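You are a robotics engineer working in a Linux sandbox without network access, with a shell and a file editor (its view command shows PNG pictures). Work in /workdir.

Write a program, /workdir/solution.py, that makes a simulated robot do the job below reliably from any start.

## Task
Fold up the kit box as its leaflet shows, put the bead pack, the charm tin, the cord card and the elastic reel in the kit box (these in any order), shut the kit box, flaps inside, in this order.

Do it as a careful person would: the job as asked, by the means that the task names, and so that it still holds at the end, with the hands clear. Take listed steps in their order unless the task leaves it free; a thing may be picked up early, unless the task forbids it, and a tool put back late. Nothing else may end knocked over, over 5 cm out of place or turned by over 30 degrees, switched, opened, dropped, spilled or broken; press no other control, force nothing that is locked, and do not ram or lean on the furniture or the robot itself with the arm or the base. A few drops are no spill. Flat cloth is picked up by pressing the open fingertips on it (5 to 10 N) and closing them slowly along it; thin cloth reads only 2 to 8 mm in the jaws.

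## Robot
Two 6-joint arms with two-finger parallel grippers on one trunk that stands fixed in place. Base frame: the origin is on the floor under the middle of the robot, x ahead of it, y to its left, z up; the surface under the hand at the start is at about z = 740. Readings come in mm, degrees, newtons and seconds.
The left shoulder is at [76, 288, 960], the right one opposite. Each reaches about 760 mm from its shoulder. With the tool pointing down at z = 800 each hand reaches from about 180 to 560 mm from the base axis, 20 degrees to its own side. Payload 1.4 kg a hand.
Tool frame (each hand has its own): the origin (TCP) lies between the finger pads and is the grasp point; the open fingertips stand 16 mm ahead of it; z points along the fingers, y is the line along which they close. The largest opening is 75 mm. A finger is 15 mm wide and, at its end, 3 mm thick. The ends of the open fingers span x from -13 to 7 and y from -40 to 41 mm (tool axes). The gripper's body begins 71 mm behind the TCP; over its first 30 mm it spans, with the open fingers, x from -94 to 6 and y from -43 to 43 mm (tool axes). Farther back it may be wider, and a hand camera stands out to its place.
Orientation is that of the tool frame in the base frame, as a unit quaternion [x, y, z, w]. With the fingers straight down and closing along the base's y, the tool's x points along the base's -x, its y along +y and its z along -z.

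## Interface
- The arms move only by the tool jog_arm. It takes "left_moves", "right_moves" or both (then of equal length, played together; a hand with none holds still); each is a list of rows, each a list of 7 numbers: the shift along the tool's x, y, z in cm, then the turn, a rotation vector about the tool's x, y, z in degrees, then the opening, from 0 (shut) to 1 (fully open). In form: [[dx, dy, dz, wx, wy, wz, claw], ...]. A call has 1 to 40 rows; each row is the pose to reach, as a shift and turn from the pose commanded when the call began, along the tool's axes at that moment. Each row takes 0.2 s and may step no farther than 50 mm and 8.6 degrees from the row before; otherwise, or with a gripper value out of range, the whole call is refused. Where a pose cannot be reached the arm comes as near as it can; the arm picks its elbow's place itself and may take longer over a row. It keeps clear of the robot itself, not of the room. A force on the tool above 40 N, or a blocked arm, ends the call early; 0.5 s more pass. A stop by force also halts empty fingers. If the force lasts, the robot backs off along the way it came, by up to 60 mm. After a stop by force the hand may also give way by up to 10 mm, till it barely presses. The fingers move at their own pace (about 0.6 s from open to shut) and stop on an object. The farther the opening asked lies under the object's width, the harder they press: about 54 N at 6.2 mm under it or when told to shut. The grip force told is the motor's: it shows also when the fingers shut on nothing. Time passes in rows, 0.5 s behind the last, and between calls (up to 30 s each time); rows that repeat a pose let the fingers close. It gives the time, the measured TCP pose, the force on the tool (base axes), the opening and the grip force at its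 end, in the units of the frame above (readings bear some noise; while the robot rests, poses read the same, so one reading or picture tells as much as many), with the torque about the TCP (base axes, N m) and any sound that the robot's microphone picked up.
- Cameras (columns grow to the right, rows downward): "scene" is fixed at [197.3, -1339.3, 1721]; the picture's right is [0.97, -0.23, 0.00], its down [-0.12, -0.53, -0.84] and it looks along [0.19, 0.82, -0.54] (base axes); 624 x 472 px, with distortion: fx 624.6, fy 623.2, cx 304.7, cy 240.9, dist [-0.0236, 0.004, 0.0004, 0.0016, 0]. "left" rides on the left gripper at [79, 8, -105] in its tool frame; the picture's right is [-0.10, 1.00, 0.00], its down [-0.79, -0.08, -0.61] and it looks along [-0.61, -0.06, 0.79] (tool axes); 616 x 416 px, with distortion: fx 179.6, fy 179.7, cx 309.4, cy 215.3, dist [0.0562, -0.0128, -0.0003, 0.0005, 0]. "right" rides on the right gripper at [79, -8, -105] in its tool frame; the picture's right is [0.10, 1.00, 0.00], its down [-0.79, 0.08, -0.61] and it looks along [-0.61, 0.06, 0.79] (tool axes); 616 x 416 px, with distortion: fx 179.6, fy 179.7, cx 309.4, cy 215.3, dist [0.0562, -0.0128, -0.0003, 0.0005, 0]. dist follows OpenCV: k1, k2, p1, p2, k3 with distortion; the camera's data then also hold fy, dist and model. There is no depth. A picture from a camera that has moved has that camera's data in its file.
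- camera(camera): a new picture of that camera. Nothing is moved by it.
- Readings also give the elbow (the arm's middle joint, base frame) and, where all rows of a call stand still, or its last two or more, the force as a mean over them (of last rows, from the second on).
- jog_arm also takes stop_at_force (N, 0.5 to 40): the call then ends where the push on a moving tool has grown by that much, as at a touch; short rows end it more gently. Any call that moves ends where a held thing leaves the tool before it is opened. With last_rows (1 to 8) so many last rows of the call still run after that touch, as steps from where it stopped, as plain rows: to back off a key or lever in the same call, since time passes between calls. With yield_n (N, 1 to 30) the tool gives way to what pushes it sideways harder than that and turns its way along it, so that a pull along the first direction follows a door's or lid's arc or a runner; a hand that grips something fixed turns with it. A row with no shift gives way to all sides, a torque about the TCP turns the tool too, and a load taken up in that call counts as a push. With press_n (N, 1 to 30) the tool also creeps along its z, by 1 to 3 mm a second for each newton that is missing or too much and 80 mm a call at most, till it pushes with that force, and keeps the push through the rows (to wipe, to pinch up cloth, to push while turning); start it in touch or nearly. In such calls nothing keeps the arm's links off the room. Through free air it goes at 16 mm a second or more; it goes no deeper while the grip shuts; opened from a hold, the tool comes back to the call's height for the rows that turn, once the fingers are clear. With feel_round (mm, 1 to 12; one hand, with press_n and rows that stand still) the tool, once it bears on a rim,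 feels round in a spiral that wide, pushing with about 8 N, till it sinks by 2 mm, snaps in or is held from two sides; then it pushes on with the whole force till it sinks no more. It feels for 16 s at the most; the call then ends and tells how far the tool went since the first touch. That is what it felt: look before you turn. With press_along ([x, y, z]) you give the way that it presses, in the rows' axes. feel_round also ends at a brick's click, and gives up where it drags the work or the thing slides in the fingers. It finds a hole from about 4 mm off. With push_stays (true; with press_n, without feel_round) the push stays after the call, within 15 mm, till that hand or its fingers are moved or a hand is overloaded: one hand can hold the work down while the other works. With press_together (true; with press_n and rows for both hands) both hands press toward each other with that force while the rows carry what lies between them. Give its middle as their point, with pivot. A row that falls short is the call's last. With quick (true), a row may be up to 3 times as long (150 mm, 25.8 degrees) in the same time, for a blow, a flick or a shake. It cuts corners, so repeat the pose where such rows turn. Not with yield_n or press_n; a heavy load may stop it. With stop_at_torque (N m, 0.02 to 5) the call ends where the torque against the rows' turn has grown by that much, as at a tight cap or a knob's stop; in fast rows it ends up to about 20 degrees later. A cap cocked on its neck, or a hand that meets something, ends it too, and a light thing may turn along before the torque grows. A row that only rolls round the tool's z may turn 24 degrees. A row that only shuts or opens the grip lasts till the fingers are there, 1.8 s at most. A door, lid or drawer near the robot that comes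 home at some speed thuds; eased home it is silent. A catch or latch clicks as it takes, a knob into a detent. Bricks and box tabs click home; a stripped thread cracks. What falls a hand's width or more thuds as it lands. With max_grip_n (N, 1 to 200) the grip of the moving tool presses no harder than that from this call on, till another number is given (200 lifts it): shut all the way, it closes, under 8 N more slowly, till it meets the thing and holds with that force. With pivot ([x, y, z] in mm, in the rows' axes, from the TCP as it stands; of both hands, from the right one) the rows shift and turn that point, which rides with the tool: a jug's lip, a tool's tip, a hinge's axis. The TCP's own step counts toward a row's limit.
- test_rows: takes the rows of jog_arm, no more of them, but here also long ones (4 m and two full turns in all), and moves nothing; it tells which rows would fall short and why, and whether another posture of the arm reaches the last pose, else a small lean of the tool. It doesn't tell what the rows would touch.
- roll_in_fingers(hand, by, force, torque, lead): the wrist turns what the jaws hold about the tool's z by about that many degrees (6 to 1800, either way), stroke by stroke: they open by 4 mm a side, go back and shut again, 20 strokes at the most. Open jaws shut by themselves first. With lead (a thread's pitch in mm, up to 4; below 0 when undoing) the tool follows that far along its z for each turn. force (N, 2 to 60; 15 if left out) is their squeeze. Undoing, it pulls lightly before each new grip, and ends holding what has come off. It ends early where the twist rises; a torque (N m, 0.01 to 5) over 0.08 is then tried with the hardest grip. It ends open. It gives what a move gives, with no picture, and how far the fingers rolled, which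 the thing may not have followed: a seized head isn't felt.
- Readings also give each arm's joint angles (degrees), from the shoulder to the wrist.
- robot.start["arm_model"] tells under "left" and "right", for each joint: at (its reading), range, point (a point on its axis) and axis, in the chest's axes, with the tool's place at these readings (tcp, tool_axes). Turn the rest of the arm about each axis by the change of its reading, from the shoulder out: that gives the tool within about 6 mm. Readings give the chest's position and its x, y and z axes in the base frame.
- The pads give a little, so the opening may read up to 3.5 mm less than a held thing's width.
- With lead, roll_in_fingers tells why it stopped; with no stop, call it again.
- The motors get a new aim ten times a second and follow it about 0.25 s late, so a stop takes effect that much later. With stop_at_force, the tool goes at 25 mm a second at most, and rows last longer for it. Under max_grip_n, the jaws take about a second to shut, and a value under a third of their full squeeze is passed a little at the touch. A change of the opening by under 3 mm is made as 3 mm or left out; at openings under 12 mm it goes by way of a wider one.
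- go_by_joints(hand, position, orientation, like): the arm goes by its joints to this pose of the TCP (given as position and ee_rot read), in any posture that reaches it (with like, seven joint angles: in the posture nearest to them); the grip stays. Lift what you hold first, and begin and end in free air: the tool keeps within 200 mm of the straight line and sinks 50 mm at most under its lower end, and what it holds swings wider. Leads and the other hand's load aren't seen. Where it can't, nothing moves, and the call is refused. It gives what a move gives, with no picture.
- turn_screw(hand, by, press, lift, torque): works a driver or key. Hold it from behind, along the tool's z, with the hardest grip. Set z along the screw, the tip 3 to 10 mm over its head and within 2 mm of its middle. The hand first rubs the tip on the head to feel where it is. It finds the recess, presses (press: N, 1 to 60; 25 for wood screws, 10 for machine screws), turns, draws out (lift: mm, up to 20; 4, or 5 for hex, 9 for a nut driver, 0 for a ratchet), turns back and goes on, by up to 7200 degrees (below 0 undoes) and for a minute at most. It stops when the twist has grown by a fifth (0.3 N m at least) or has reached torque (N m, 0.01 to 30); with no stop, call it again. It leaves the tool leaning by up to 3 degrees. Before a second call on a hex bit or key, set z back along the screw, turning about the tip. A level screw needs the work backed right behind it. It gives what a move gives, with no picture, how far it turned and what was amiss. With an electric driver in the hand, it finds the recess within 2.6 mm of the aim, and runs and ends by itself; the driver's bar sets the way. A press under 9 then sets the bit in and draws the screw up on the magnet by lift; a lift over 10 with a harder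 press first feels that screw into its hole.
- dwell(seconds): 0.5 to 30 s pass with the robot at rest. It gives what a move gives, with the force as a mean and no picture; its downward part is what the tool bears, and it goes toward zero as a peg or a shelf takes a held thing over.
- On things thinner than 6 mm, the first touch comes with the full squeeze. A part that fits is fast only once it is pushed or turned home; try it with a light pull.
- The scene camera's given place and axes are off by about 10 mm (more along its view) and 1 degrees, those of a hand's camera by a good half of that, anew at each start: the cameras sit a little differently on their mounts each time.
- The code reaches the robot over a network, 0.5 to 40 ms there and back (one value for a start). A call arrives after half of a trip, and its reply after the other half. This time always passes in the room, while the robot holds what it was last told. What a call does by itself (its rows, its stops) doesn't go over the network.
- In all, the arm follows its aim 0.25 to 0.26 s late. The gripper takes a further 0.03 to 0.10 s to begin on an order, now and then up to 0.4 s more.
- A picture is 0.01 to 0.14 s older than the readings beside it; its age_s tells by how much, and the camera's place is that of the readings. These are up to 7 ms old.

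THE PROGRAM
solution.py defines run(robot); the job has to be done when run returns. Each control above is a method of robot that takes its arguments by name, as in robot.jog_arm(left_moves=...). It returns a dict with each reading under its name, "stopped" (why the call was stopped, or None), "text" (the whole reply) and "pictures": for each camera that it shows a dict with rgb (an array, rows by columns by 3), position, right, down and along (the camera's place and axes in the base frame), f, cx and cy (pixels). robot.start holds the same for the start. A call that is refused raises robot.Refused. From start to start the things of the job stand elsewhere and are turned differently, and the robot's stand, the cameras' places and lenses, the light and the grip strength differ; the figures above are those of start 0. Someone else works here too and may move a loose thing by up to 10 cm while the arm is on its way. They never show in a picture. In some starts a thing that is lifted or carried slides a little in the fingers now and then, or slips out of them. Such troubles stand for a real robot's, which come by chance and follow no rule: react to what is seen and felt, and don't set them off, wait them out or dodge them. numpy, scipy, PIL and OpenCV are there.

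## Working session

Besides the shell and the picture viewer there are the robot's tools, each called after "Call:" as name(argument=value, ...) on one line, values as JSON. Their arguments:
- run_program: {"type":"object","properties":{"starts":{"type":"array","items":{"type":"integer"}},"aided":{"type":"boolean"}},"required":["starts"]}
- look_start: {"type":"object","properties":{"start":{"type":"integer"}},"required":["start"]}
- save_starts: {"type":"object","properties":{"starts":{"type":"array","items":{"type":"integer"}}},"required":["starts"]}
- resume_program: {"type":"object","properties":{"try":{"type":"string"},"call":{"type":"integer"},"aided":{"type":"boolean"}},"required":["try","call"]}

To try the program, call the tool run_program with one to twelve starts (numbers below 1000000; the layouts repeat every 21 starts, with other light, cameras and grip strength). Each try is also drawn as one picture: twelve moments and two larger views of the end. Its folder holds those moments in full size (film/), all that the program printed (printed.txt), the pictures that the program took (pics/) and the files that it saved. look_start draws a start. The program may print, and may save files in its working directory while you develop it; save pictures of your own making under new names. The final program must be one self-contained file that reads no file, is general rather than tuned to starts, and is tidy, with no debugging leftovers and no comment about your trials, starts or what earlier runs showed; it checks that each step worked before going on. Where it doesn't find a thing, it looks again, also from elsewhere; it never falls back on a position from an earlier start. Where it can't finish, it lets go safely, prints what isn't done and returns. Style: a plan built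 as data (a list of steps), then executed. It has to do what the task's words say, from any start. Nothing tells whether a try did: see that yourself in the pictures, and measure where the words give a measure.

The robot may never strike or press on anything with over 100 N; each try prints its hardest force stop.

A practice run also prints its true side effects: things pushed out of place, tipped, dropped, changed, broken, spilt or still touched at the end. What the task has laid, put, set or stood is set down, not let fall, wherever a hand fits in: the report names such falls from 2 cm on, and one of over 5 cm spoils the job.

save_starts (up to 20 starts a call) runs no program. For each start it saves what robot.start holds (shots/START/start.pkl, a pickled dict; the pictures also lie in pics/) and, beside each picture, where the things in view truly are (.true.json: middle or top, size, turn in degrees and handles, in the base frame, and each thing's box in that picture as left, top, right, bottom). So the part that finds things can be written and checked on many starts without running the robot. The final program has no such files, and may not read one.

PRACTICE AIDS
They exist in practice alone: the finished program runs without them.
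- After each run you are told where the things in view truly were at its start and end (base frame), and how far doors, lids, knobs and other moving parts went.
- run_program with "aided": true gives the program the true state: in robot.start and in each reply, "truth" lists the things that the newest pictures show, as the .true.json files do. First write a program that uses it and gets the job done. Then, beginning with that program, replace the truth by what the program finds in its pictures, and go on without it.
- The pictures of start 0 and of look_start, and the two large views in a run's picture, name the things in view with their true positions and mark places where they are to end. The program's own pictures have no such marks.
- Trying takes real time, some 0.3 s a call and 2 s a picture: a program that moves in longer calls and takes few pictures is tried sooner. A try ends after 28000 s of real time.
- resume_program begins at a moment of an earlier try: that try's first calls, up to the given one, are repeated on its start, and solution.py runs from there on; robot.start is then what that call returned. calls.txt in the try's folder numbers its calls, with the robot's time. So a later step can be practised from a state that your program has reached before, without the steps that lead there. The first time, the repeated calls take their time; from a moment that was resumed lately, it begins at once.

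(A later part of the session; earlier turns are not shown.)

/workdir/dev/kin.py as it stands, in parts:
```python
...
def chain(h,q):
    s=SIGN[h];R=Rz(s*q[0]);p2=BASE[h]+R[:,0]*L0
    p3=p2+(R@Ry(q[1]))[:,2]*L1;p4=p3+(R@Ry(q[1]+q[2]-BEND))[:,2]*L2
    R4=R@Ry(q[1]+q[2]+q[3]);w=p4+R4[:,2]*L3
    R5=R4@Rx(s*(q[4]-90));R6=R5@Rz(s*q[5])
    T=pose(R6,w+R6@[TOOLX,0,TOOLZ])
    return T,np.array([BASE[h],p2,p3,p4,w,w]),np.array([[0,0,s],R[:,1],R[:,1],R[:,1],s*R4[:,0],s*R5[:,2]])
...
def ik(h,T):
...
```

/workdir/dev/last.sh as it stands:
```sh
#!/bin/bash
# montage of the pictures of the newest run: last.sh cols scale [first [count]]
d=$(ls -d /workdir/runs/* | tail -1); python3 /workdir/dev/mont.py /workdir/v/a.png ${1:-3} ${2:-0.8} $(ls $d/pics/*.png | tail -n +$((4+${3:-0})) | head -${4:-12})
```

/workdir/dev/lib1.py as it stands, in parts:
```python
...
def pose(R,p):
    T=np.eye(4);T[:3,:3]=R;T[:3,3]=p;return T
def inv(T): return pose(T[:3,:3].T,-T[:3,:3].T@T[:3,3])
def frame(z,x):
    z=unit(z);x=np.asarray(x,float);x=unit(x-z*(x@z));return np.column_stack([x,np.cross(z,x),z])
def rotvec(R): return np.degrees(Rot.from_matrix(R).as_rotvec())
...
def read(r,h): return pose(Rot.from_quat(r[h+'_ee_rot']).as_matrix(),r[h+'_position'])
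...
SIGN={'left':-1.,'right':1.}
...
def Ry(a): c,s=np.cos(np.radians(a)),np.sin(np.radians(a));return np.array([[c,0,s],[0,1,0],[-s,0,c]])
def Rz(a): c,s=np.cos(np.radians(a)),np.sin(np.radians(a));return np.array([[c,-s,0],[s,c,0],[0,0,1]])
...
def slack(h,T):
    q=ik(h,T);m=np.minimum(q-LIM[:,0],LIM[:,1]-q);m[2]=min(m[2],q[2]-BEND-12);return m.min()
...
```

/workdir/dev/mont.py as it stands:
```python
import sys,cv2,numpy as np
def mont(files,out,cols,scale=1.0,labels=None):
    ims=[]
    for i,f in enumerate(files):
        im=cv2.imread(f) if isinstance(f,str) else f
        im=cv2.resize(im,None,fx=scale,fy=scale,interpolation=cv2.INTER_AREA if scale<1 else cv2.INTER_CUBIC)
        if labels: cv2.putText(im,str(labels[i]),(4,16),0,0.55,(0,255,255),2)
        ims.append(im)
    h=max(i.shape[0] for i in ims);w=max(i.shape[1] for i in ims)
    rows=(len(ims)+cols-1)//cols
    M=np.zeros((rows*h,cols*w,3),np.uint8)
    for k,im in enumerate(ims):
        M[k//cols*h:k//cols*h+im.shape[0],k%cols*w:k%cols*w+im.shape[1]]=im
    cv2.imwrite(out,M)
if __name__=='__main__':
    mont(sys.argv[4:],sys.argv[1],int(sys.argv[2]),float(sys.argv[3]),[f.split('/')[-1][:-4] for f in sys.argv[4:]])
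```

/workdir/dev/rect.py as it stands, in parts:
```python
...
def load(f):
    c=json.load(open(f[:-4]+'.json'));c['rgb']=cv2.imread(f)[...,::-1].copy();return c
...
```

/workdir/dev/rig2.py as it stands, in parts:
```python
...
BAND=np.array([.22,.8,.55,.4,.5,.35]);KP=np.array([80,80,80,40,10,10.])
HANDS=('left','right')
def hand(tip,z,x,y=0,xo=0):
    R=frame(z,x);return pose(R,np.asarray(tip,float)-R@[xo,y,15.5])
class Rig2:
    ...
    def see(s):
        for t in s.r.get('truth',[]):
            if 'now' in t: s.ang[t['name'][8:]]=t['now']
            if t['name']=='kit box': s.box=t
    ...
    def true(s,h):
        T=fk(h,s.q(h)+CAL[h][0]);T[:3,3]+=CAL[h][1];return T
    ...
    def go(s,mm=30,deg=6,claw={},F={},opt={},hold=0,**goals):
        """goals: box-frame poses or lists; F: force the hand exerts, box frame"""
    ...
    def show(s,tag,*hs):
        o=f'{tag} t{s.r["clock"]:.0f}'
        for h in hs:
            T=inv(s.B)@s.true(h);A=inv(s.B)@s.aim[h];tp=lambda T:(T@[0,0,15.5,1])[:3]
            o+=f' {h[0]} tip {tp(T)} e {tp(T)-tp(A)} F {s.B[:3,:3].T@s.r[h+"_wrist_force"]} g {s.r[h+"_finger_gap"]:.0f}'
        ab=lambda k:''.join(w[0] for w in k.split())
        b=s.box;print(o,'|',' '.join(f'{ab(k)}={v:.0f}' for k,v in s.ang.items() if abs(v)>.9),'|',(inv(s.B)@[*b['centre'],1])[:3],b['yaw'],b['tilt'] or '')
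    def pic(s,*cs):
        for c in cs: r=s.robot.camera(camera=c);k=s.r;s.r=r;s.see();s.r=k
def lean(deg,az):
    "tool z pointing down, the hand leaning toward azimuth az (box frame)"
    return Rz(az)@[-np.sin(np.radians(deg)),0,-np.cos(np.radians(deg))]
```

View /workdir/v/a.png

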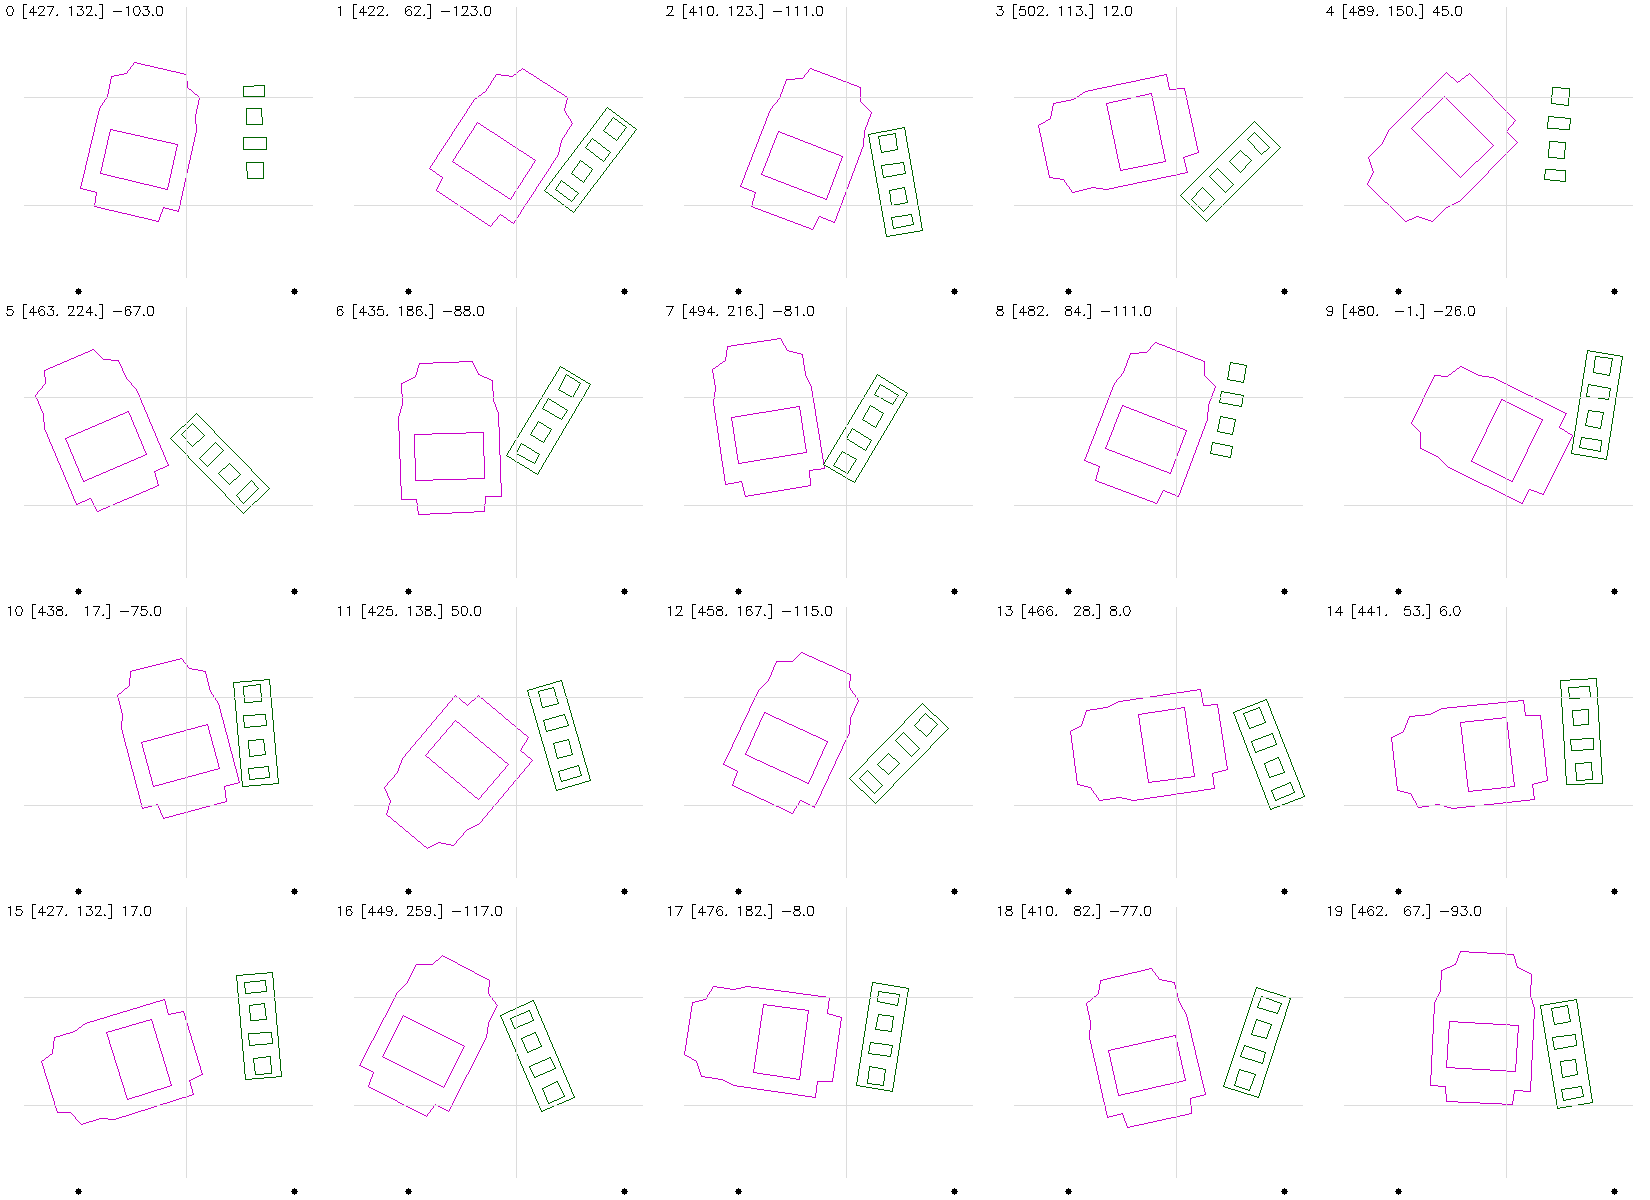

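```bash
cd /workdir
cat > dev/e11.py <<'EOF'
def run(robot):
    s=robot.start;out=[]
    rng=np.random.default_rng(0)
    for h in HANDS:
        C=read(s,h);sg=-SIGN[h];n=0
        while n<150:
            y=rng.uniform(-150,350)*sg;z=rng.uniform(745,900);l=rng.uniform(0,50);az=rng.uniform(60,220)*sg;xa=rng.uniform(40,320)
            R=frame(lean(l,az),Rz(xa)@[1,0,0])
            L=[pose(R,[x,y,z]) for x in(400,130)]
            if min(slack(h,pose(R,[x,y,z])) for x in(400,350,300,250,200))<3: continue
            n+=1
            rows=[[*map(float,(inv(C)@T)[:3,3]/10),*map(float,rotvec((inv(C)@T)[:3,:3])),0.] for T in [pose(R,[400,y,z+100])]+[pose(R,[x,y,z]) for x in range(400,190,-6)]]
            try: t=robot.test_rows(**{h+'_moves':rows})['text']
            except robot.Refused as e: t='REF '+str(e)
            out.append((h,R,y,z,t))
    pickle.dump(out,open('body.pkl','wb'))
    for o in out[:4]: print(o[0],o[2],o[3],o[4][:600])
EOF
cat dev/lib1.py dev/rig2.py dev/e11.py > solution.py
```

```text
(no output)
```

Call:
run_program(starts=[19], aided=true)

```text
start 19: the program ran to its end; ended at 4 s after 300 calls; force stops 0; side effects: none; picture: runs/015_start19/film.png
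truly, at the start (base frame, mm): kit box middle [462.0, 67.0, 741.0], turned -93.0 degrees; bead pack middle [333.0, -183.0, 754.0], turned -81.0 degrees; kit box inside top [464.0, 67.0, 743.0], turned -93.0 degrees; charm tin middle [402.0, -173.0, 754.0], turned -81.0 degrees; cord card middle [476.0, -162.0, 754.0], turned -81.0 degrees; elastic reel middle [550.0, -151.0, 754.0], turned -81.0 degrees; beige goods board middle [442.0, -167.0, 743.0], turned -81.0 degrees; kit box inner wall middle [327.0, 74.0, 741.0], turned to 0.0 degrees (shut 90.0, open 0.0); kit box wall top middle [351.0, 73.0, 741.0], turned to -0.0 degrees (shut 90.0, open 0.0); kit box front wall middle [376.0, 72.0, 741.0], turned to -0.0 degrees (shut 90.0, open 0.0); kit box right front ear middle [367.0, -46.0, 741.0], turned to -0.0 degrees (shut 90.0, open 0.0); kit box left front ear middle [381.0, 190.0, 741.0], turned to -0.0 degrees (shut 90.0, open 0.0); kit box right side middle [455.0, -51.0, 741.0], turned to 0.0 degrees (shut 90.0, open 0.0); kit box left side middle [469.0, 185.0, 741.0], turned to 0.0 degrees (shut 90.0, open 0.0); kit box right back ear middle [540.0, -56.0, 741.0], turned to 0.0 degrees (shut 90.0, open 0.0); kit box back wall middle [548.0, 62.0, 741.0], turned to -0.0 degrees (shut 90.0, open 0.0)
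truly, at the end (base frame, mm): kit box middle [462.0, 67.0, 741.0], turned -93.0 degrees; bead pack middle [333.0, -183.0, 754.0], turned -81.0 degrees; kit box inside top [464.0, 67.0, 743.0], turned -93.0 degrees; charm tin middle [402.0, -173.0, 754.0], turned -81.0 degrees; cord card middle [476.0, -162.0, 754.0], turned -81.0 degrees; elastic reel middle [550.0, -151.0, 754.0], turned -81.0 degrees; beige goods board middle [442.0, -167.0, 743.0], turned -81.0 degrees; kit box inner wall middle [327.0, 74.0, 741.0], turned to 0.0 degrees (shut 90.0, open 0.0); kit box wall top middle [351.0, 73.0, 741.0], turned to -0.0 degrees (shut 90.0, open 0.0); kit box front wall middle [376.0, 72.0, 741.0], turned to -0.0 degrees (shut 90.0, open 0.0); kit box right front ear middle [367.0, -46.0, 741.0], turned to -0.0 degrees (shut 90.0, open 0.0); kit box left front ear middle [381.0, 190.0, 741.0], turned to -0.0 degrees (shut 90.0, open 0.0); kit box right side middle [455.0, -51.0, 741.0], turned to 0.0 degrees (shut 90.0, open 0.0); kit box left side middle [469.0, 185.0, 741.0], turned to 0.0 degrees (shut 90.0, open 0.0); kit box right back ear middle [540.0, -56.0, 741.0], turned to 0.0 degrees (shut 90.0, open 0.0); kit box back wall middle [548.0, 62.0, 741.0], turned to -0.0 degrees (shut 90.0, open 0.0)
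truly, parts that move: kit box inner wall turns from 90 (shut) to 0 (open) degrees: 0 at the start, 0 to 0 on the way, 0 at the end; kit box wall top turns from 90 (shut) to 0 (open) degrees: -0 at the start, -0 to -0 on the way, -0 at the end; kit box front wall turns from 90 (shut) to 0 (open) degrees: -0 at the start, -0 to -0 on the way, -0 at the end; kit box right front ear turns from 90 (shut) to 0 (open) degrees: -0 at the start, -0 to -0 on the way, -0 at the end; kit box left front ear turns from 90 (shut) to 0 (open) degrees: -0 at the start, -0 to -0 on the way, -0 at the end; kit box right side turns from 90 (shut) to 0 (open) degrees: 0 at the start, 0 to 0 on the way, 0 at the end; kit box left side turns from 90 (shut) to 0 (open) degrees: 0 at the start, 0 to 0 on the way, 0 at the end; kit box right back ear turns from 90 (shut) to 0 (open) degrees: 0 at the start, 0 to 0 on the way, 0 at the end
left 306.37778863886086 839.0285452439128 left hand would fall short: row 24, 25, 26, 27, 28, 29, 30, 31, 32, 33, 34, 35, 36 (row 24: the arm would meet the robot's body; short by 6.0 mm and 0.0 degrees; no clear posture reaches the last pose from here)
left 257.9267770607661 745.424467526373 left hand would fall short: row 36 (row 36: the arm would meet the robot's body; short by 8.0 mm and 0.0 degrees; no clear posture reaches the last pose from here; it does with the tool turned by [-13.0, -2.0, 7.0] degrees about the base axes)
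left -62.17218969872049 878.7927329642324 every row is in reach
left -135.84016442726852 764.2639078574324 left hand would fall short: row 18, 19, 20, 21, 22, 23, 24, 25, 26, 27, 28, 29, 30, 31, 32, 33, 34, 35, 36 (row 18: the arm would meet the robot's body; short by 5.0 mm and 0.0 degrees; no clear posture reaches the last pose from here)
```

```bash
cd /workdir; cat > dev/body.py <<'EOF'
exec(open('/workdir/dev/lib1.py').read())
import re
out=pickle.load(open('/workdir/runs/015_start19/body.pkl','rb'))
D=[]
for h,R,y,z,t in out:
    m=re.search(r'\(row (\d+): ([^;]*);',t)
    if not m: D.append((h,R,y,z,None));continue
    if 'body' not in m.group(2): continue
    k=int(m.group(1))
    if k<=2: continue
    D.append((h,R,y,z,400-6*(k-2)+3))
print(len(D),sum(d[4] is None for d in D))
cam=lambda h:[79,-8*SIGN[h],-105]
import matplotlib
EOF
python3 dev/body.py 2>&1 | tail -2
cat > dev/body.py <<'EOF'
exec(open('/workdir/dev/lib1.py').read())
import re
out=pickle.load(open('/workdir/runs/015_start19/body.pkl','rb'))
D=[]
for h,R,y,z,t in out:
    m=re.search(r'\(row (\d+): ([^;]*);',t)
    if not m: D.append((h,R,y,z,None));continue
    if 'body' not in m.group(2): continue
    k=int(m.group(1))
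    if k<=2: continue
    D.append((h,R,y,z,400-6*(k-2)+3))
if __name__=='__main__':
  img=np.full((500,1500,3),255,np.uint8)
  for h,R,y,z,x in D:
    if x is None: continue
    T=pose(R,[x,y,z])
    for j,p in enumerate([[79,-8*SIGN[h],-105],[-44,0,-166],[-44,0,-90]]):
        P=(T@[*p,1])[:3];cv2.circle(img,(int(j*500+P[0]*1.2),int(500-(P[2]-700)*1.2)),3,(0,0,255) if h=='left' else (255,0,0),-1)
  for j in range(3):
    for x in(100,200,300): cv2.line(img,(int(j*500+x*1.2),0),(int(j*500+x*1.2),500),(200,200,200))
  for z in(800,900,1000): cv2.line(img,(0,int(500-(z-700)*1.2)),(1500,int(500-(z-700)*1.2)),(200,200,200))
  cv2.imwrite('/workdir/v/a.png',img)
EOF
python3 dev/body.py; python3 dev/mont.py v/b.png 3 0.9 runs/014_start19/film/*1[01]*.png runs/012_start19/pics/*scene.png 2>&1 | tail -1; ls runs/014_start19/film
```

```text
    import matplotlib
ModuleNotFoundError: No module named 'matplotlib'
00_0s.png
01_0s.png
02_6s.png
03_6s.png
04_6s.png
05_6s.png
06_11s.png
07_11s.png
08_11s.png
09_11s.png
10_13s.png
11_13s.png
```

View /workdir/v/a.png

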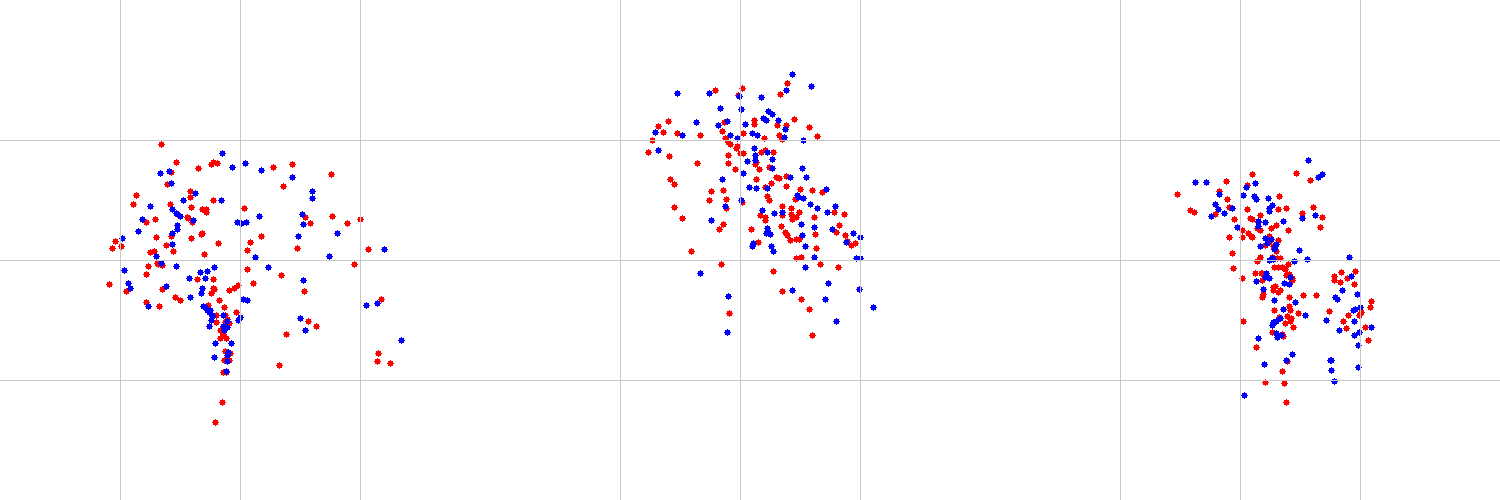

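View /workdir/runs/014_start19/film.png

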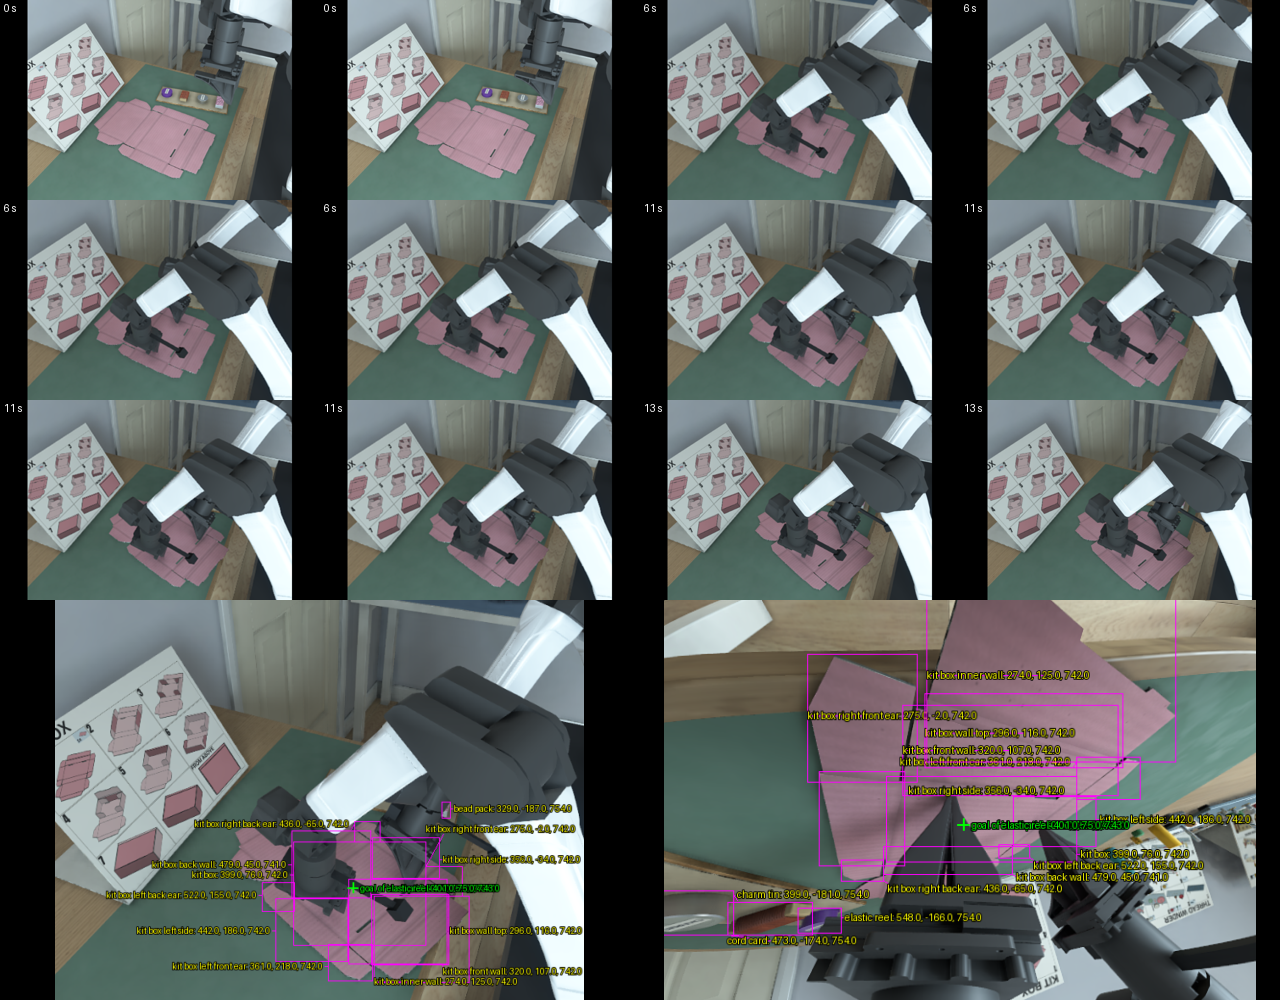

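```bash
cd /workdir; cat > dev/body2.py <<'EOF'
__name__='x'
exec(open('/workdir/dev/body.py').read())
from scipy.optimize import least_squares
def pts(h,T):
    q=ik(h,T);_,P,_=chain(h,q)
    return np.array([(T@[79,-8*SIGN[h],-105,1])[:3],P[3],P[4],(T@[-44,0,-95,1])[:3],(P[2]+P[3])/2,(T@[0,0,0,1])[:3]])
S=[(pts(h,pose(R,[x or 196,y,z])),x is not None,h) for h,R,y,z,x in D]
def dist(P,v):
    d=np.hypot(np.maximum(P[:,0]-v[0],0),np.maximum(P[:,2]-v[1],0))-v[2:8]
    m=np.hypot(P[:,0]-v[8],P[:,1])-v[2:8]-v[9]
    return np.r_[d,m]
def res(v): return np.array([dist(P,v).min() if hit else min(dist(P,v).min(),0) for P,hit,h in S])
r=least_squares(res,[160,850,25,70,50,60,40,20,0,50],loss='soft_l1',f_scale=5)
print(r.x);e=res(r.x);print(np.percentile(e,[0,5,25,50,75,90,95,100]))
print(np.bincount([dist(P,r.x).argmin() for P,hit,h in S if hit]))
for (P,hit,h),x in zip(S,e):
    if x>25: print(h,round(x),P[0],P[1],P[2],P[5])
EOF
python3 dev/body2.py | head -50
```

```text
[282.2 899.7  -0.  -44.2 -38.3  -0.   36.8  -0.  -43.4 111.4]
[0. 0. 0. 0. 0. 0. 0. 0.]
[ 19   0   0   2   0 175]
```

```bash
cd /workdir; python3 - <<'EOF'
s=open('dev/body2.py').read()
s=s.replace("r=least_squares(res,[160,850,25,70,50,60,40,20,0,50],loss='soft_l1',f_scale=5)","r=least_squares(res,[160,850,25,70,50,60,40,20,0,50],loss='soft_l1',f_scale=5,bounds=([100,780,15,30,30,30,20,10,-60,10],[180,950,60,130,130,130,100,60,60,150]))")
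open('dev/body2.py','w').write(s)
EOF
python3 dev/body2.py | head -40
```

```text
[168.7 869.7  15.   59.2  31.8  63.8  42.5  34.    1.   52.3]
[-32.4 -15.   -6.7  -0.2   5.5  10.8  14.9  51.2]
[64  0  0 71  0 61]
left 26 [148.2 280.2 937.7] [ 262.1  313.4 1077. ] [ 264.7  313.6 1003. ] [229.  298.4 835.4]
left 32 [130.8 247.4 918.9] [ 212.4  239.5 1083.4] [ 230.9  232.2 1012.2] [235.  231.1 840.2]
left 44 [141.7 331.5 946.2] [ 210.4  288.7 1108.5] [ 233.9  287.  1038.3] [247.  314.7 869. ]
right 30 [ 134.  -256.2  972.4] [ 227.3 -268.  1126.7] [ 244.  -264.9 1054.7] [ 229.  -216.7  890.2]
right 37 [ 143.8 -328.7  922.1] [ 226.9 -385.3 1075.9] [ 236.8 -390.4 1002.7] [ 253.  -311.9  850.5]
right 51 [ 150.2 -277.2  935.9] [ 209.1 -281.8 1109.3] [ 238.5 -278.2 1041.5] [ 265.  -272.6  871.6]
right 27 [ 141.5 -312.6  973.5] [ 253.4 -310.3 1118.4] [ 259.3 -310.7 1044.6] [ 229.  -306.3  875.3]
right 32 [ 148.  -300.9  928.8] [ 224.9 -362.7 1082.1] [ 237.5 -367.5 1009.3] [ 235.  -342.4  839.2]
```

```bash
cd /workdir
cat > dev/rig3.py <<'EOF'
X=[0,-1,0]
def tipof(T): return (T@[0,0,15.5,1])[:3]
class Rig3(Rig2):
    def tip(s,h): return tipof(inv(s.B)@s.true(h))
    def force(s,h):
        "force the hand exerts, from the joints' deflection (box frame)"
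        q=s.q(h);T,P,A=chain(h,q);J=np.cross(A,(tipof(T)-P)/1000);tau=np.radians(s.qc[h]-q-s.lean[h]*BAND)*KP
        W=1/(np.radians(BAND)*KP)
        return s.B[:3,:3].T@np.linalg.lstsq(J*W[:,None],tau*W,rcond=None)[0]
    def rebox(s):
        b=s.box;s.B=pose(Rz(b['yaw']),[*b['centre'][:2],740])
    def hold(s,h,x,y,F=18,l=35,az=None):
        az=(180 if h=='left' else 0) if az is None else az
        H=lambda z:hand([x,y,z],lean(l,az),X)
        s.go(**{h:[H(70),H(10)]},claw={h:0});s.go(**{h:H(2)},F={h:[0,0,-F]},mm=5)
    def up(s,h,z=90):
        T=inv(s.B)@s.true(h);s.aim[h]=s.true(h);T[2,3]+=z-tipof(T)[2];s.go(**{h:T})
    def arc(s,h,o,u,w,R,r,a0,a1,f0,fmax,step=18,tag='',pad=3):
        "push a panel about the hinge through o; u its direction at 0, w at 90 degrees"
        o,u,w=map(np.array,(o,u,w));d=lambda a:u*np.cos(np.radians(a))+w*np.sin(np.radians(a));a=a0;f=f0;stall=0
        for i in range(20):
            b=min(a+step,a1);n=d(b+90)
            s.go(**{h:hand(o+r*d(b)-pad*n,R[:,2],R[:,0])},F={h:f*n},mm=7)
            p=s.tip(h)+pad*n-o;c=np.degrees(np.arctan2(p@w,p@u));c=c+360 if c<-90 else c
            fe=s.force(h)@d(c+90)
            s.show(f'{tag} aim{b:.0f} got{c:.0f} r{np.hypot(p@w,p@u):.0f} f{f:.1f} fe{fe:.1f}',h)
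            stall=stall+1 if c<a+4 and f>=fmax else 0
            f=np.clip(f+(b-c)*np.pi/180*r*.25+.4,0,fmax);a=c
            if a>a1-3 or stall: break
        return a
EOF
cat > dev/e12.py <<'EOF'
def run(robot):
    g=Rig3(robot)
    g.go(right=hand([150,-30,120],lean(20,0),X),left=hand([-20,0,60],lean(10,230),X),claw=dict(right=0,left=1))
    P=lambda x,y,z,a=0:hand([x,y,z],lean(0,0),Rz(a)@X)
    g.go(left=P(-20,0,10));g.go(left=P(-20,0,2),F=dict(left=[0,0,-12]),mm=5);g.show('down','left')
    for k in range(1,5):
        g.go(left=P(-20-6*k,-10*k,2,2*k),F=dict(left=[-2,-3.5,-12]),mm=5);g.show(f'drag{k}','left');print(g.force('left'))
    g.go(left=P(-44,-40,2,8),F=dict(left=[0,0,-3]));g.up('left',50);g.show('up','left');g.rebox()
    h,s,N='left',-1,8
    def Lh(r,z,phi): 
        T=hand([s*r,0,z],lean(phi,0),X);T[:3,3]+=T[:3,1]*np.sign(T[0,1])*s*2;return T
    g.go(left=[Lh(155,50,0),Lh(150,8,0)],claw=dict(left=0));g.hold('right',45,0,20)
    g.go(**{h:Lh(148,0,0)},F={h:[0,0,-3]},mm=5)
    g.go(**{h:Lh(140,0,0)},F={h:[-3*s,0,-3]},mm=3)
    g.go(**{h:Lh(140,0,0)},F={h:[-N*s,0,-3]},mm=3)
    for a in(10,20,30):
        c,n=np.cos(np.radians(a)),np.sin(np.radians(a));p=min(a/5,4)
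        g.go(**{h:Lh(96.5+43*c,43*n,a*.9)},F={h:[-s*(N*c+p*n),0,p*c-N*n]},mm=4,deg=5);g.show(f'up{a}',h)
    g.go(**{h:[Lh(152,20,20),Lh(152,4,-35)]});g.show('off',h)
    R=frame(lean(35,180),X)
    g.go(left=hand([-131,0,2],R[:,2],X),mm=6);g.show('under',h)
    g.arc('left',[-96.5,0,1],[-1,0,0],[0,0,1],R,31,10,180,2,14,tag='L')
    g.up('left',70);g.show('rest');g.pic('left','right')
EOF
cat dev/lib1.py dev/rig2.py dev/rig3.py dev/e12.py > solution.py
```

```text
(no output)
```

Call:
run_program(starts=[19], aided=true)

```text
start 19: the program ran to its end; ended at 39 s after 36 calls; force stops 0; side effects: kit box is still touched; picture: runs/016_start19/film.png
truly, at the start (base frame, mm): kit box middle [462.0, 67.0, 741.0], turned -93.0 degrees; bead pack middle [333.0, -183.0, 754.0], turned -81.0 degrees; kit box inside top [464.0, 67.0, 743.0], turned -93.0 degrees; charm tin middle [402.0, -173.0, 754.0], turned -81.0 degrees; cord card middle [476.0, -162.0, 754.0], turned -81.0 degrees; elastic reel middle [550.0, -151.0, 754.0], turned -81.0 degrees; beige goods board middle [442.0, -167.0, 743.0], turned -81.0 degrees; kit box inner wall middle [327.0, 74.0, 741.0], turned to 0.0 degrees (shut 90.0, open 0.0); kit box wall top middle [351.0, 73.0, 741.0], turned to -0.0 degrees (shut 90.0, open 0.0); kit box front wall middle [376.0, 72.0, 741.0], turned to -0.0 degrees (shut 90.0, open 0.0); kit box right front ear middle [367.0, -46.0, 741.0], turned to -0.0 degrees (shut 90.0, open 0.0); kit box left front ear middle [381.0, 190.0, 741.0], turned to -0.0 degrees (shut 90.0, open 0.0); kit box right side middle [455.0, -51.0, 741.0], turned to 0.0 degrees (shut 90.0, open 0.0); kit box left side middle [469.0, 185.0, 741.0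], turned to 0.0 degrees (shut 90.0, open 0.0); kit box right back ear middle [540.0, -56.0, 741.0], turned to 0.0 degrees (shut 90.0, open 0.0); kit box back wall middle [548.0, 62.0, 741.0], turned to -0.0 degrees (shut 90.0, open 0.0)
truly, at the end (base frame, mm): kit box middle [443.0, 85.0, 741.0], turned -90.0 degrees; bead pack middle [333.0, -183.0, 754.0], turned -81.0 degrees; kit box inside top [445.0, 85.0, 743.0], turned -90.0 degrees; charm tin middle [402.0, -173.0, 754.0], turned -81.0 degrees; cord card middle [476.0, -162.0, 754.0], turned -81.0 degrees; elastic reel middle [550.0, -151.0, 754.0], turned -81.0 degrees; kit box right side middle [443.0, -33.0, 742.0], turned to 0.0 degrees (shut 90.0, open 0.0); kit box left side middle [443.0, 184.0, 763.0], turned to 82.8 degrees (shut 90.0, open 0.0); kit box front wall middle [357.0, 85.0, 742.0], turned to 0.0 degrees (shut 90.0, open 0.0); kit box right front ear middle [356.0, -33.0, 742.0], turned to 0.0 degrees (shut 90.0, open 0.0); kit box left front ear middle [356.0, 191.0, 762.0], turned to -14.2 degrees (shut 90.0, open 0.0); kit box right back ear middle [528.0, -33.0, 742.0], turned to 0.0 degrees (shut 90.0, open 0.0); kit box left back ear middle [527.0, 190.0, 762.0], turned to -14.2 degrees (shut 90.0, open 0.0); kit box back wall middle [529.0, 85.0, 741.0], turned to 0.0 degrees (shut 90.0, open 0.0); kit box wall top middle [332.0, 85.0, 742.0], turned to -0.0 degrees (shut 90.0, open 0.0); kit box inner wall middle [308.0, 85.0, 742.0], turned to -0.0 degrees (shut 90.0, open 0.0)
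truly, parts that move: kit box inner wall turns from 90 (shut) to 0 (open) degrees: 0 at the start, 0 to 0 on the way, -0 at the end; kit box wall top turns from 90 (shut) to 0 (open) degrees: -0 at the start, -0 to -0 on the way, -0 at the end; kit box front wall turns from 90 (shut) to 0 (open) degrees: -0 at the start, -0 to -0 on the way, 0 at the end; kit box right front ear turns from 90 (shut) to 0 (open) degrees: -0 at the start, -0 to -0 on the way, 0 at the end; kit box left front ear turns from 90 (shut) to 0 (open) degrees: -0 at the start, -33 to -0 on the way, -14.2 at the end; kit box right side turns from 90 (shut) to 0 (open) degrees: 0 at the start, 0 to 0 on the way, 0 at the end; kit box left side turns from 90 (shut) to 0 (open) degrees: 0 at the start, 0 to 148.3 on the way, 82.8 at the end; kit box right back ear turns from 90 (shut) to 0 (open) degrees: 0 at the start, 0 to 0 on the way, 0 at the end
|  | [-17.  -19.9   1. ] -90.0 
up10 t20 l tip [-138.2   -5.     7.3] e [ 2.7 -5.  -0.5] F [-9.4  0.1 -1.8] g 0 | ls=10 | [-0.  0.  1.] -90.0 
up20 t21 l tip [-135.6   -5.    16.4] e [ 3.2 -5.   1.1] F [-11.7  -6.8   0.1] g 0 | ls=22 | [-0.  0.  1.] -90.0 
up30 t22 l tip [-121.6   -6.7   22.5] e [14.  -6.7  0.1] F [-7.3 -8.7  2. ] g 0 | ls=10 | [-0.  0.  1.] -90.0 
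off t25 l tip [-154.5   -0.5    2.2] e [-0.8 -0.5 -0.6] F [ 1.7 -5.8  3.2] g 0 | ls=10 | [-0.  0.  1.] -90.0 
under t26 l tip [-137.3   -1.7    0.9] e [-6.3 -1.7 -1.1] F [-4.5  4.  -1.3] g 0 | ls=10 | [-0.  0.  1.] -90.0 
L aim28 got19 r38 f2.0 fe0.6 t28 l tip [-134.2   -1.6   10.9] e [-8.9 -1.6 -2. ] F [-5.   8.2 -4.9] g 0 | ls=23 | [-0.  0.  1.] -90.0 
L aim37 got27 r38 f3.6 fe1.9 t28 l tip [-131.8   -1.6   15.9] e [-8.7 -1.6 -1.4] F [-6.3  7.6 -4.9] g 0 | ls=30 | [-0.  0.  1.] -90.0 
L aim45 got34 r37 f5.3 fe3.8 t29 l tip [-129.    -2.3   19.5] e [-8.6 -2.3 -1.4] F [-7.7  2.2 -3.6] g 0 | ls=35 | [-0.  0.  1.] -90.0 
L aim52 got68 r37 f7.2 fe5.1 t30 l tip [-112.5   -1.3   33.4] e [ 5.3 -1.3  9.7] F [-4.4  2.1 -1.5] g 0 | ls=66 | [-0.  0.  1.] -90.0 
L aim86 got100 r34 f5.5 fe3.6 t31 l tip [-93.4  -1.6  34.7] e [ 8.1 -1.6  3. ] F [-3.8  3.4 -2. ] g 0 | ls=97 | [-0.  0.  1.] -90.0 
L aim118 got119 r32 f4.0 fe5.3 t32 l tip [-83.8  -2.4  30. ] e [ 0.7 -2.4  0.3] F [-5.1  5.6  0.2] g 0 | ls=115 | [-0.  0.  1.] -90.0 
L aim137 got140 r31 f4.3 fe4.0 t33 l tip [-74.9  -2.7  23.1] e [ 1.  -2.7 -1.2] F [-2.9  0.6  5.9] g 0 | ls=134 | [-0.  0.  1.] -90.0 
L aim158 got144 r29 f4.3 fe11.0 t34 l tip [-73.9  -2.8  21.3] e [-5.  -2.8  5.9] F [-3.5 -4.3  9.8] g 0 | lfe=-4 ls=137 lbe=-4 | [-0.  0.  1.] -90.0 
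L aim162 got146 r29 f6.6 fe12.0 t35 l tip [-73.1  -2.9  20.2] e [-5.1 -2.9  6.6] F [-5.  -2.1  9.4] g 0 | lfe=-9 ls=139 lbe=-9 | [-0.  0.  1.] -90.0 
L aim164 got150 r29 f9.1 fe13.9 t36 l tip [-72.4  -3.   18.3] e [-4.9 -3.   5.9] F [-5.3 -0.6 14. ] g 0 | lfe=-15 ls=142 lbe=-14 | [-0.  0.  1.] -90.0 
L aim168 got154 r28 f11.4 fe16.3 t36 l tip [-71.9  -3.2  16.5] e [-5.1 -3.2  6.1] F [-6.1 -3.8 16.1] g 0 | lfe=-21 ls=144 lbe=-21 | [-0.  0.  1.] -90.0 
L aim172 got157 r28 f13.8 fe19.0 t37 l tip [-71.6  -3.2  15. ] e [-5.3 -3.2  6.5] F [-4.6  1.2 17.5] g 0 | lfe=-27 ls=146 lbe=-27 | [-0.  0.  1.] -90.0 
L aim175 got159 r27 f14.0 fe19.9 t38 l tip [-71.2  -3.1  13.7] e [-5.3 -3.1  6.7] F [-5.   2.5 18.9] g 0 | lfe=-33 ls=148 lbe=-33 | [-0.  0.  1.] -90.0 
rest t39 | lfe=-14 ls=83 lbe=-14 | [-0.  0.  1.] -90.0
```

```bash
cd /workdir; head -10 runs/016_start19/printed.txt; tail -8 runs/016_start19/calls.txt; dev/last.sh 2 1.2
```

```text
down t4 l tip [-23.   -2.3   0.2] e [-3.  -2.3 -1.8] F [-0.7 -1.  12.4] g 75 |  | [-0.  0.  1.] -93.0 
drag1 t5 l tip [-26.6  -3.5   0.6] e [-0.6  6.5 -1.4] F [ 4.8  8.1 11.3] g 75 |  | [-0.  0.  1.] -93.0 
[-2.5 -5.7 -9. ]
drag2 t6 l tip [-29.6  -5.9   0.9] e [ 2.4 14.1 -1.1] F [ 5.7  8.8 10.7] g 75 |  | [-1.9 -2.1  1. ] -93.0 
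[-4.  -8.9 -4.8]
drag3 t8 l tip [-37.3 -13.8   0.9] e [ 0.7 16.2 -1.1] F [ 5.2  8.2 10.8] g 75 |  | [-8.6 -8.5  1. ] -91.0 
[-3.4 -8.7 -5.8]
drag4 t9 l tip [-43.8 -21.8   1. ] e [ 0.2 18.2 -1. ] F [ 4.5  5.7 10.5] g 75 |  | [-15.2 -15.8   1. ] -90.0 
[-3.5 -9.4 -4.9]
up t11 l tip [-44.6 -21.7  50.7] e [-0.   3.   0.7] F [ 1.7  3.2 -2.6] g 75 |  | [-17.  -19.9   1. ] -90.0 
29 34.9 s jog_arm
30 35.6 s jog_arm
31 36.3 s jog_arm
32 37.0 s jog_arm
33 37.8 s jog_arm
34 39.2 s jog_arm
35 39.2 s camera
36 39.2 s camera
```

View /workdir/v/a.png

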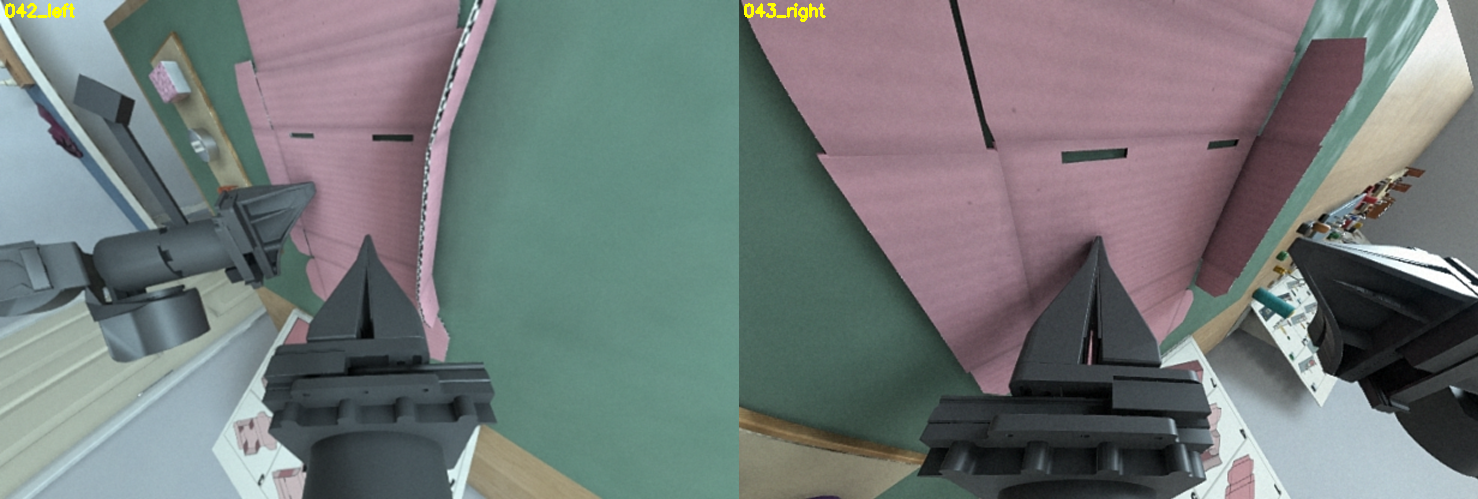

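```bash
cd /workdir
cat > dev/mk.py <<'EOF'
"mk.py exp.py [run-number call]: build an experiment, with the rig's state at that call of an earlier run"
import sys,glob,pickle
src=''.join(open(f'/workdir/dev/{f}').read() for f in('lib1.py','rig2.py','rig3.py',sys.argv[1]))
st=None
if len(sys.argv)>2:
    d=glob.glob(f'/workdir/runs/{int(sys.argv[2]):03d}_*')[0]
    t=float([l for l in open(d+'/calls.txt') if l.split()[0]==sys.argv[3]][0].split()[1])
    S=pickle.load(open(d+'/state.pkl','rb'));k=min(S,key=lambda c:abs(c-t));print('state at',k,'for',t,d);st=S[k]
open('/workdir/solution.py','w').write(src+f'\nSTATE={st!r}\n')
EOF
cat >> dev/rig3.py <<'EOF'
    def __init__(s,robot):
        super().__init__(robot);s.log={};s.qc={h:s.q(h) for h in HANDS}
        if STATE: s.__dict__.update(pickle.loads(STATE));s.see()
    def play(s,Q,opt={}):
        r=super().play(Q,opt)
        s.log[r['clock']]=pickle.dumps({k:v for k,v in s.__dict__.items() if k not in('robot','r','log')});pickle.dump(s.log,open('state.pkl','wb'));return r
    def mark(s,tag): s.show('== '+tag)
    def wait(s,t):
        s.r=s.robot.dwell(seconds=t);s.see()
EOF
sed -i "s/s.show(f'{tag} aim{b:.0f} got{c:.0f} r{np.hypot(p@w,p@u):.0f} f{f:.1f} fe{fe:.1f}',h)/print(f'{tag} aim{b:.0f} got{c:.0f} r{np.hypot(p@w,p@u):.0f} f{f:.1f} fe{fe:.1f}',s.angs())/" dev/rig3.py
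cat >> dev/rig3.py <<'EOF'
    def angs(s): return ' '.join(f"{''.join(w[0] for w in k.split())}={v:.0f}" for k,v in s.ang.items() if abs(v)>.9)
EOF
cat > dev/e13.py <<'EOF'
def run(robot):
    g=Rig3(robot)
    g.go(right=hand([150,-30,120],lean(20,0),X),left=hand([-20,0,60],lean(10,230),X),claw=dict(right=0,left=1))
    P=lambda x,y,z,a=0:hand([x,y,z],lean(0,0),Rz(a)@X)
    g.go(left=P(-20,0,10));g.go(left=P(-20,0,2),F=dict(left=[0,0,-12]),mm=5)
    g.go(left=P(-44,-40,2,8),F=dict(left=[-4,-7,-12]),mm=5,hold=2)
    g.go(left=P(-44,-40,2,8),F=dict(left=[0,0,-3]));g.up('left',50);g.show('up','left');g.rebox()
    h,s,N='left',-1,8
    def Lh(r,z,phi): 
        T=hand([s*r,0,z],lean(phi,0),X);T[:3,3]+=T[:3,1]*np.sign(T[0,1])*s*2;return T
    g.go(left=[Lh(155,50,0),Lh(150,8,0)],claw=dict(left=0));g.hold('right',45,0,20)
    g.go(**{h:Lh(148,0,0)},F={h:[0,0,-3]},mm=5)
    g.go(**{h:Lh(140,0,0)},F={h:[-3*s,0,-3]},mm=3)
    g.go(**{h:Lh(140,0,0)},F={h:[-N*s,0,-3]},mm=3)
    for a in(10,20,30):
        c,n=np.cos(np.radians(a)),np.sin(np.radians(a));p=min(a/5,4)
        g.go(**{h:Lh(96.5+43*c,43*n,a*.9)},F={h:[-s*(N*c+p*n),0,p*c-N*n]},mm=4,deg=5);g.show(f'up{a}',h)
    g.go(**{h:[Lh(152,20,20),Lh(152,4,-35)]})
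    R=frame(lean(35,180),X)
    g.go(left=hand([-131,0,2],R[:,2],X),mm=6)
    g.arc('left',[-96.5,0,1],[-1,0,0],[0,0,1],R,31,10,143,3,7,step=25,tag='L')
    g.up('left',70);g.mark('left up')
    g.up('right',80)
    g.go(right=[hand([165,0,80],lean(35,0),X),hand([160,0,8],lean(35,0),X)])
    def pinch(a,z=25,roll=10):
        M=pose(np.eye(3),[-96.5,0,1])@pose(Ry(-a),[0,0,0]);return M@hand([0,0,z],[0,0,-1],X)
    g.go(left=pinch(10,70),claw=dict(left=.5));g.go(left=pinch(10,18));g.go(left=pinch(10,18),claw=dict(left=0),hold=4);g.show('pinched','left')
    for a in(20,30,40):
        g.go(left=pinch(a,18));g.show(f'tilt{a}','left')
    g.pic('right')
    g.go(right=hand([125,0,3],lean(35,0),X),mm=10);g.show('under','right')
    g.go(left=pinch(15,18));g.show('down','left','right')
    g.go(left=pinch(15,18),claw=dict(left=.5),hold=2);g.go(left=pinch(15,80));g.show('off','right');g.rebox()
    g.hold('left',-35,0,20,l=30);g.show('held','right')
    g.arc('right',[96.5,0,1],[1,0,0],[0,0,1],frame(lean(35,0),X),31,10,143,3,7,step=25,tag='R')
    g.wait(5);g.show('waited')
    g.up('right',70);g.mark('right up');g.pic('left','right')
EOF
python3 dev/mk.py e13.py
```

```text
(no output)
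```

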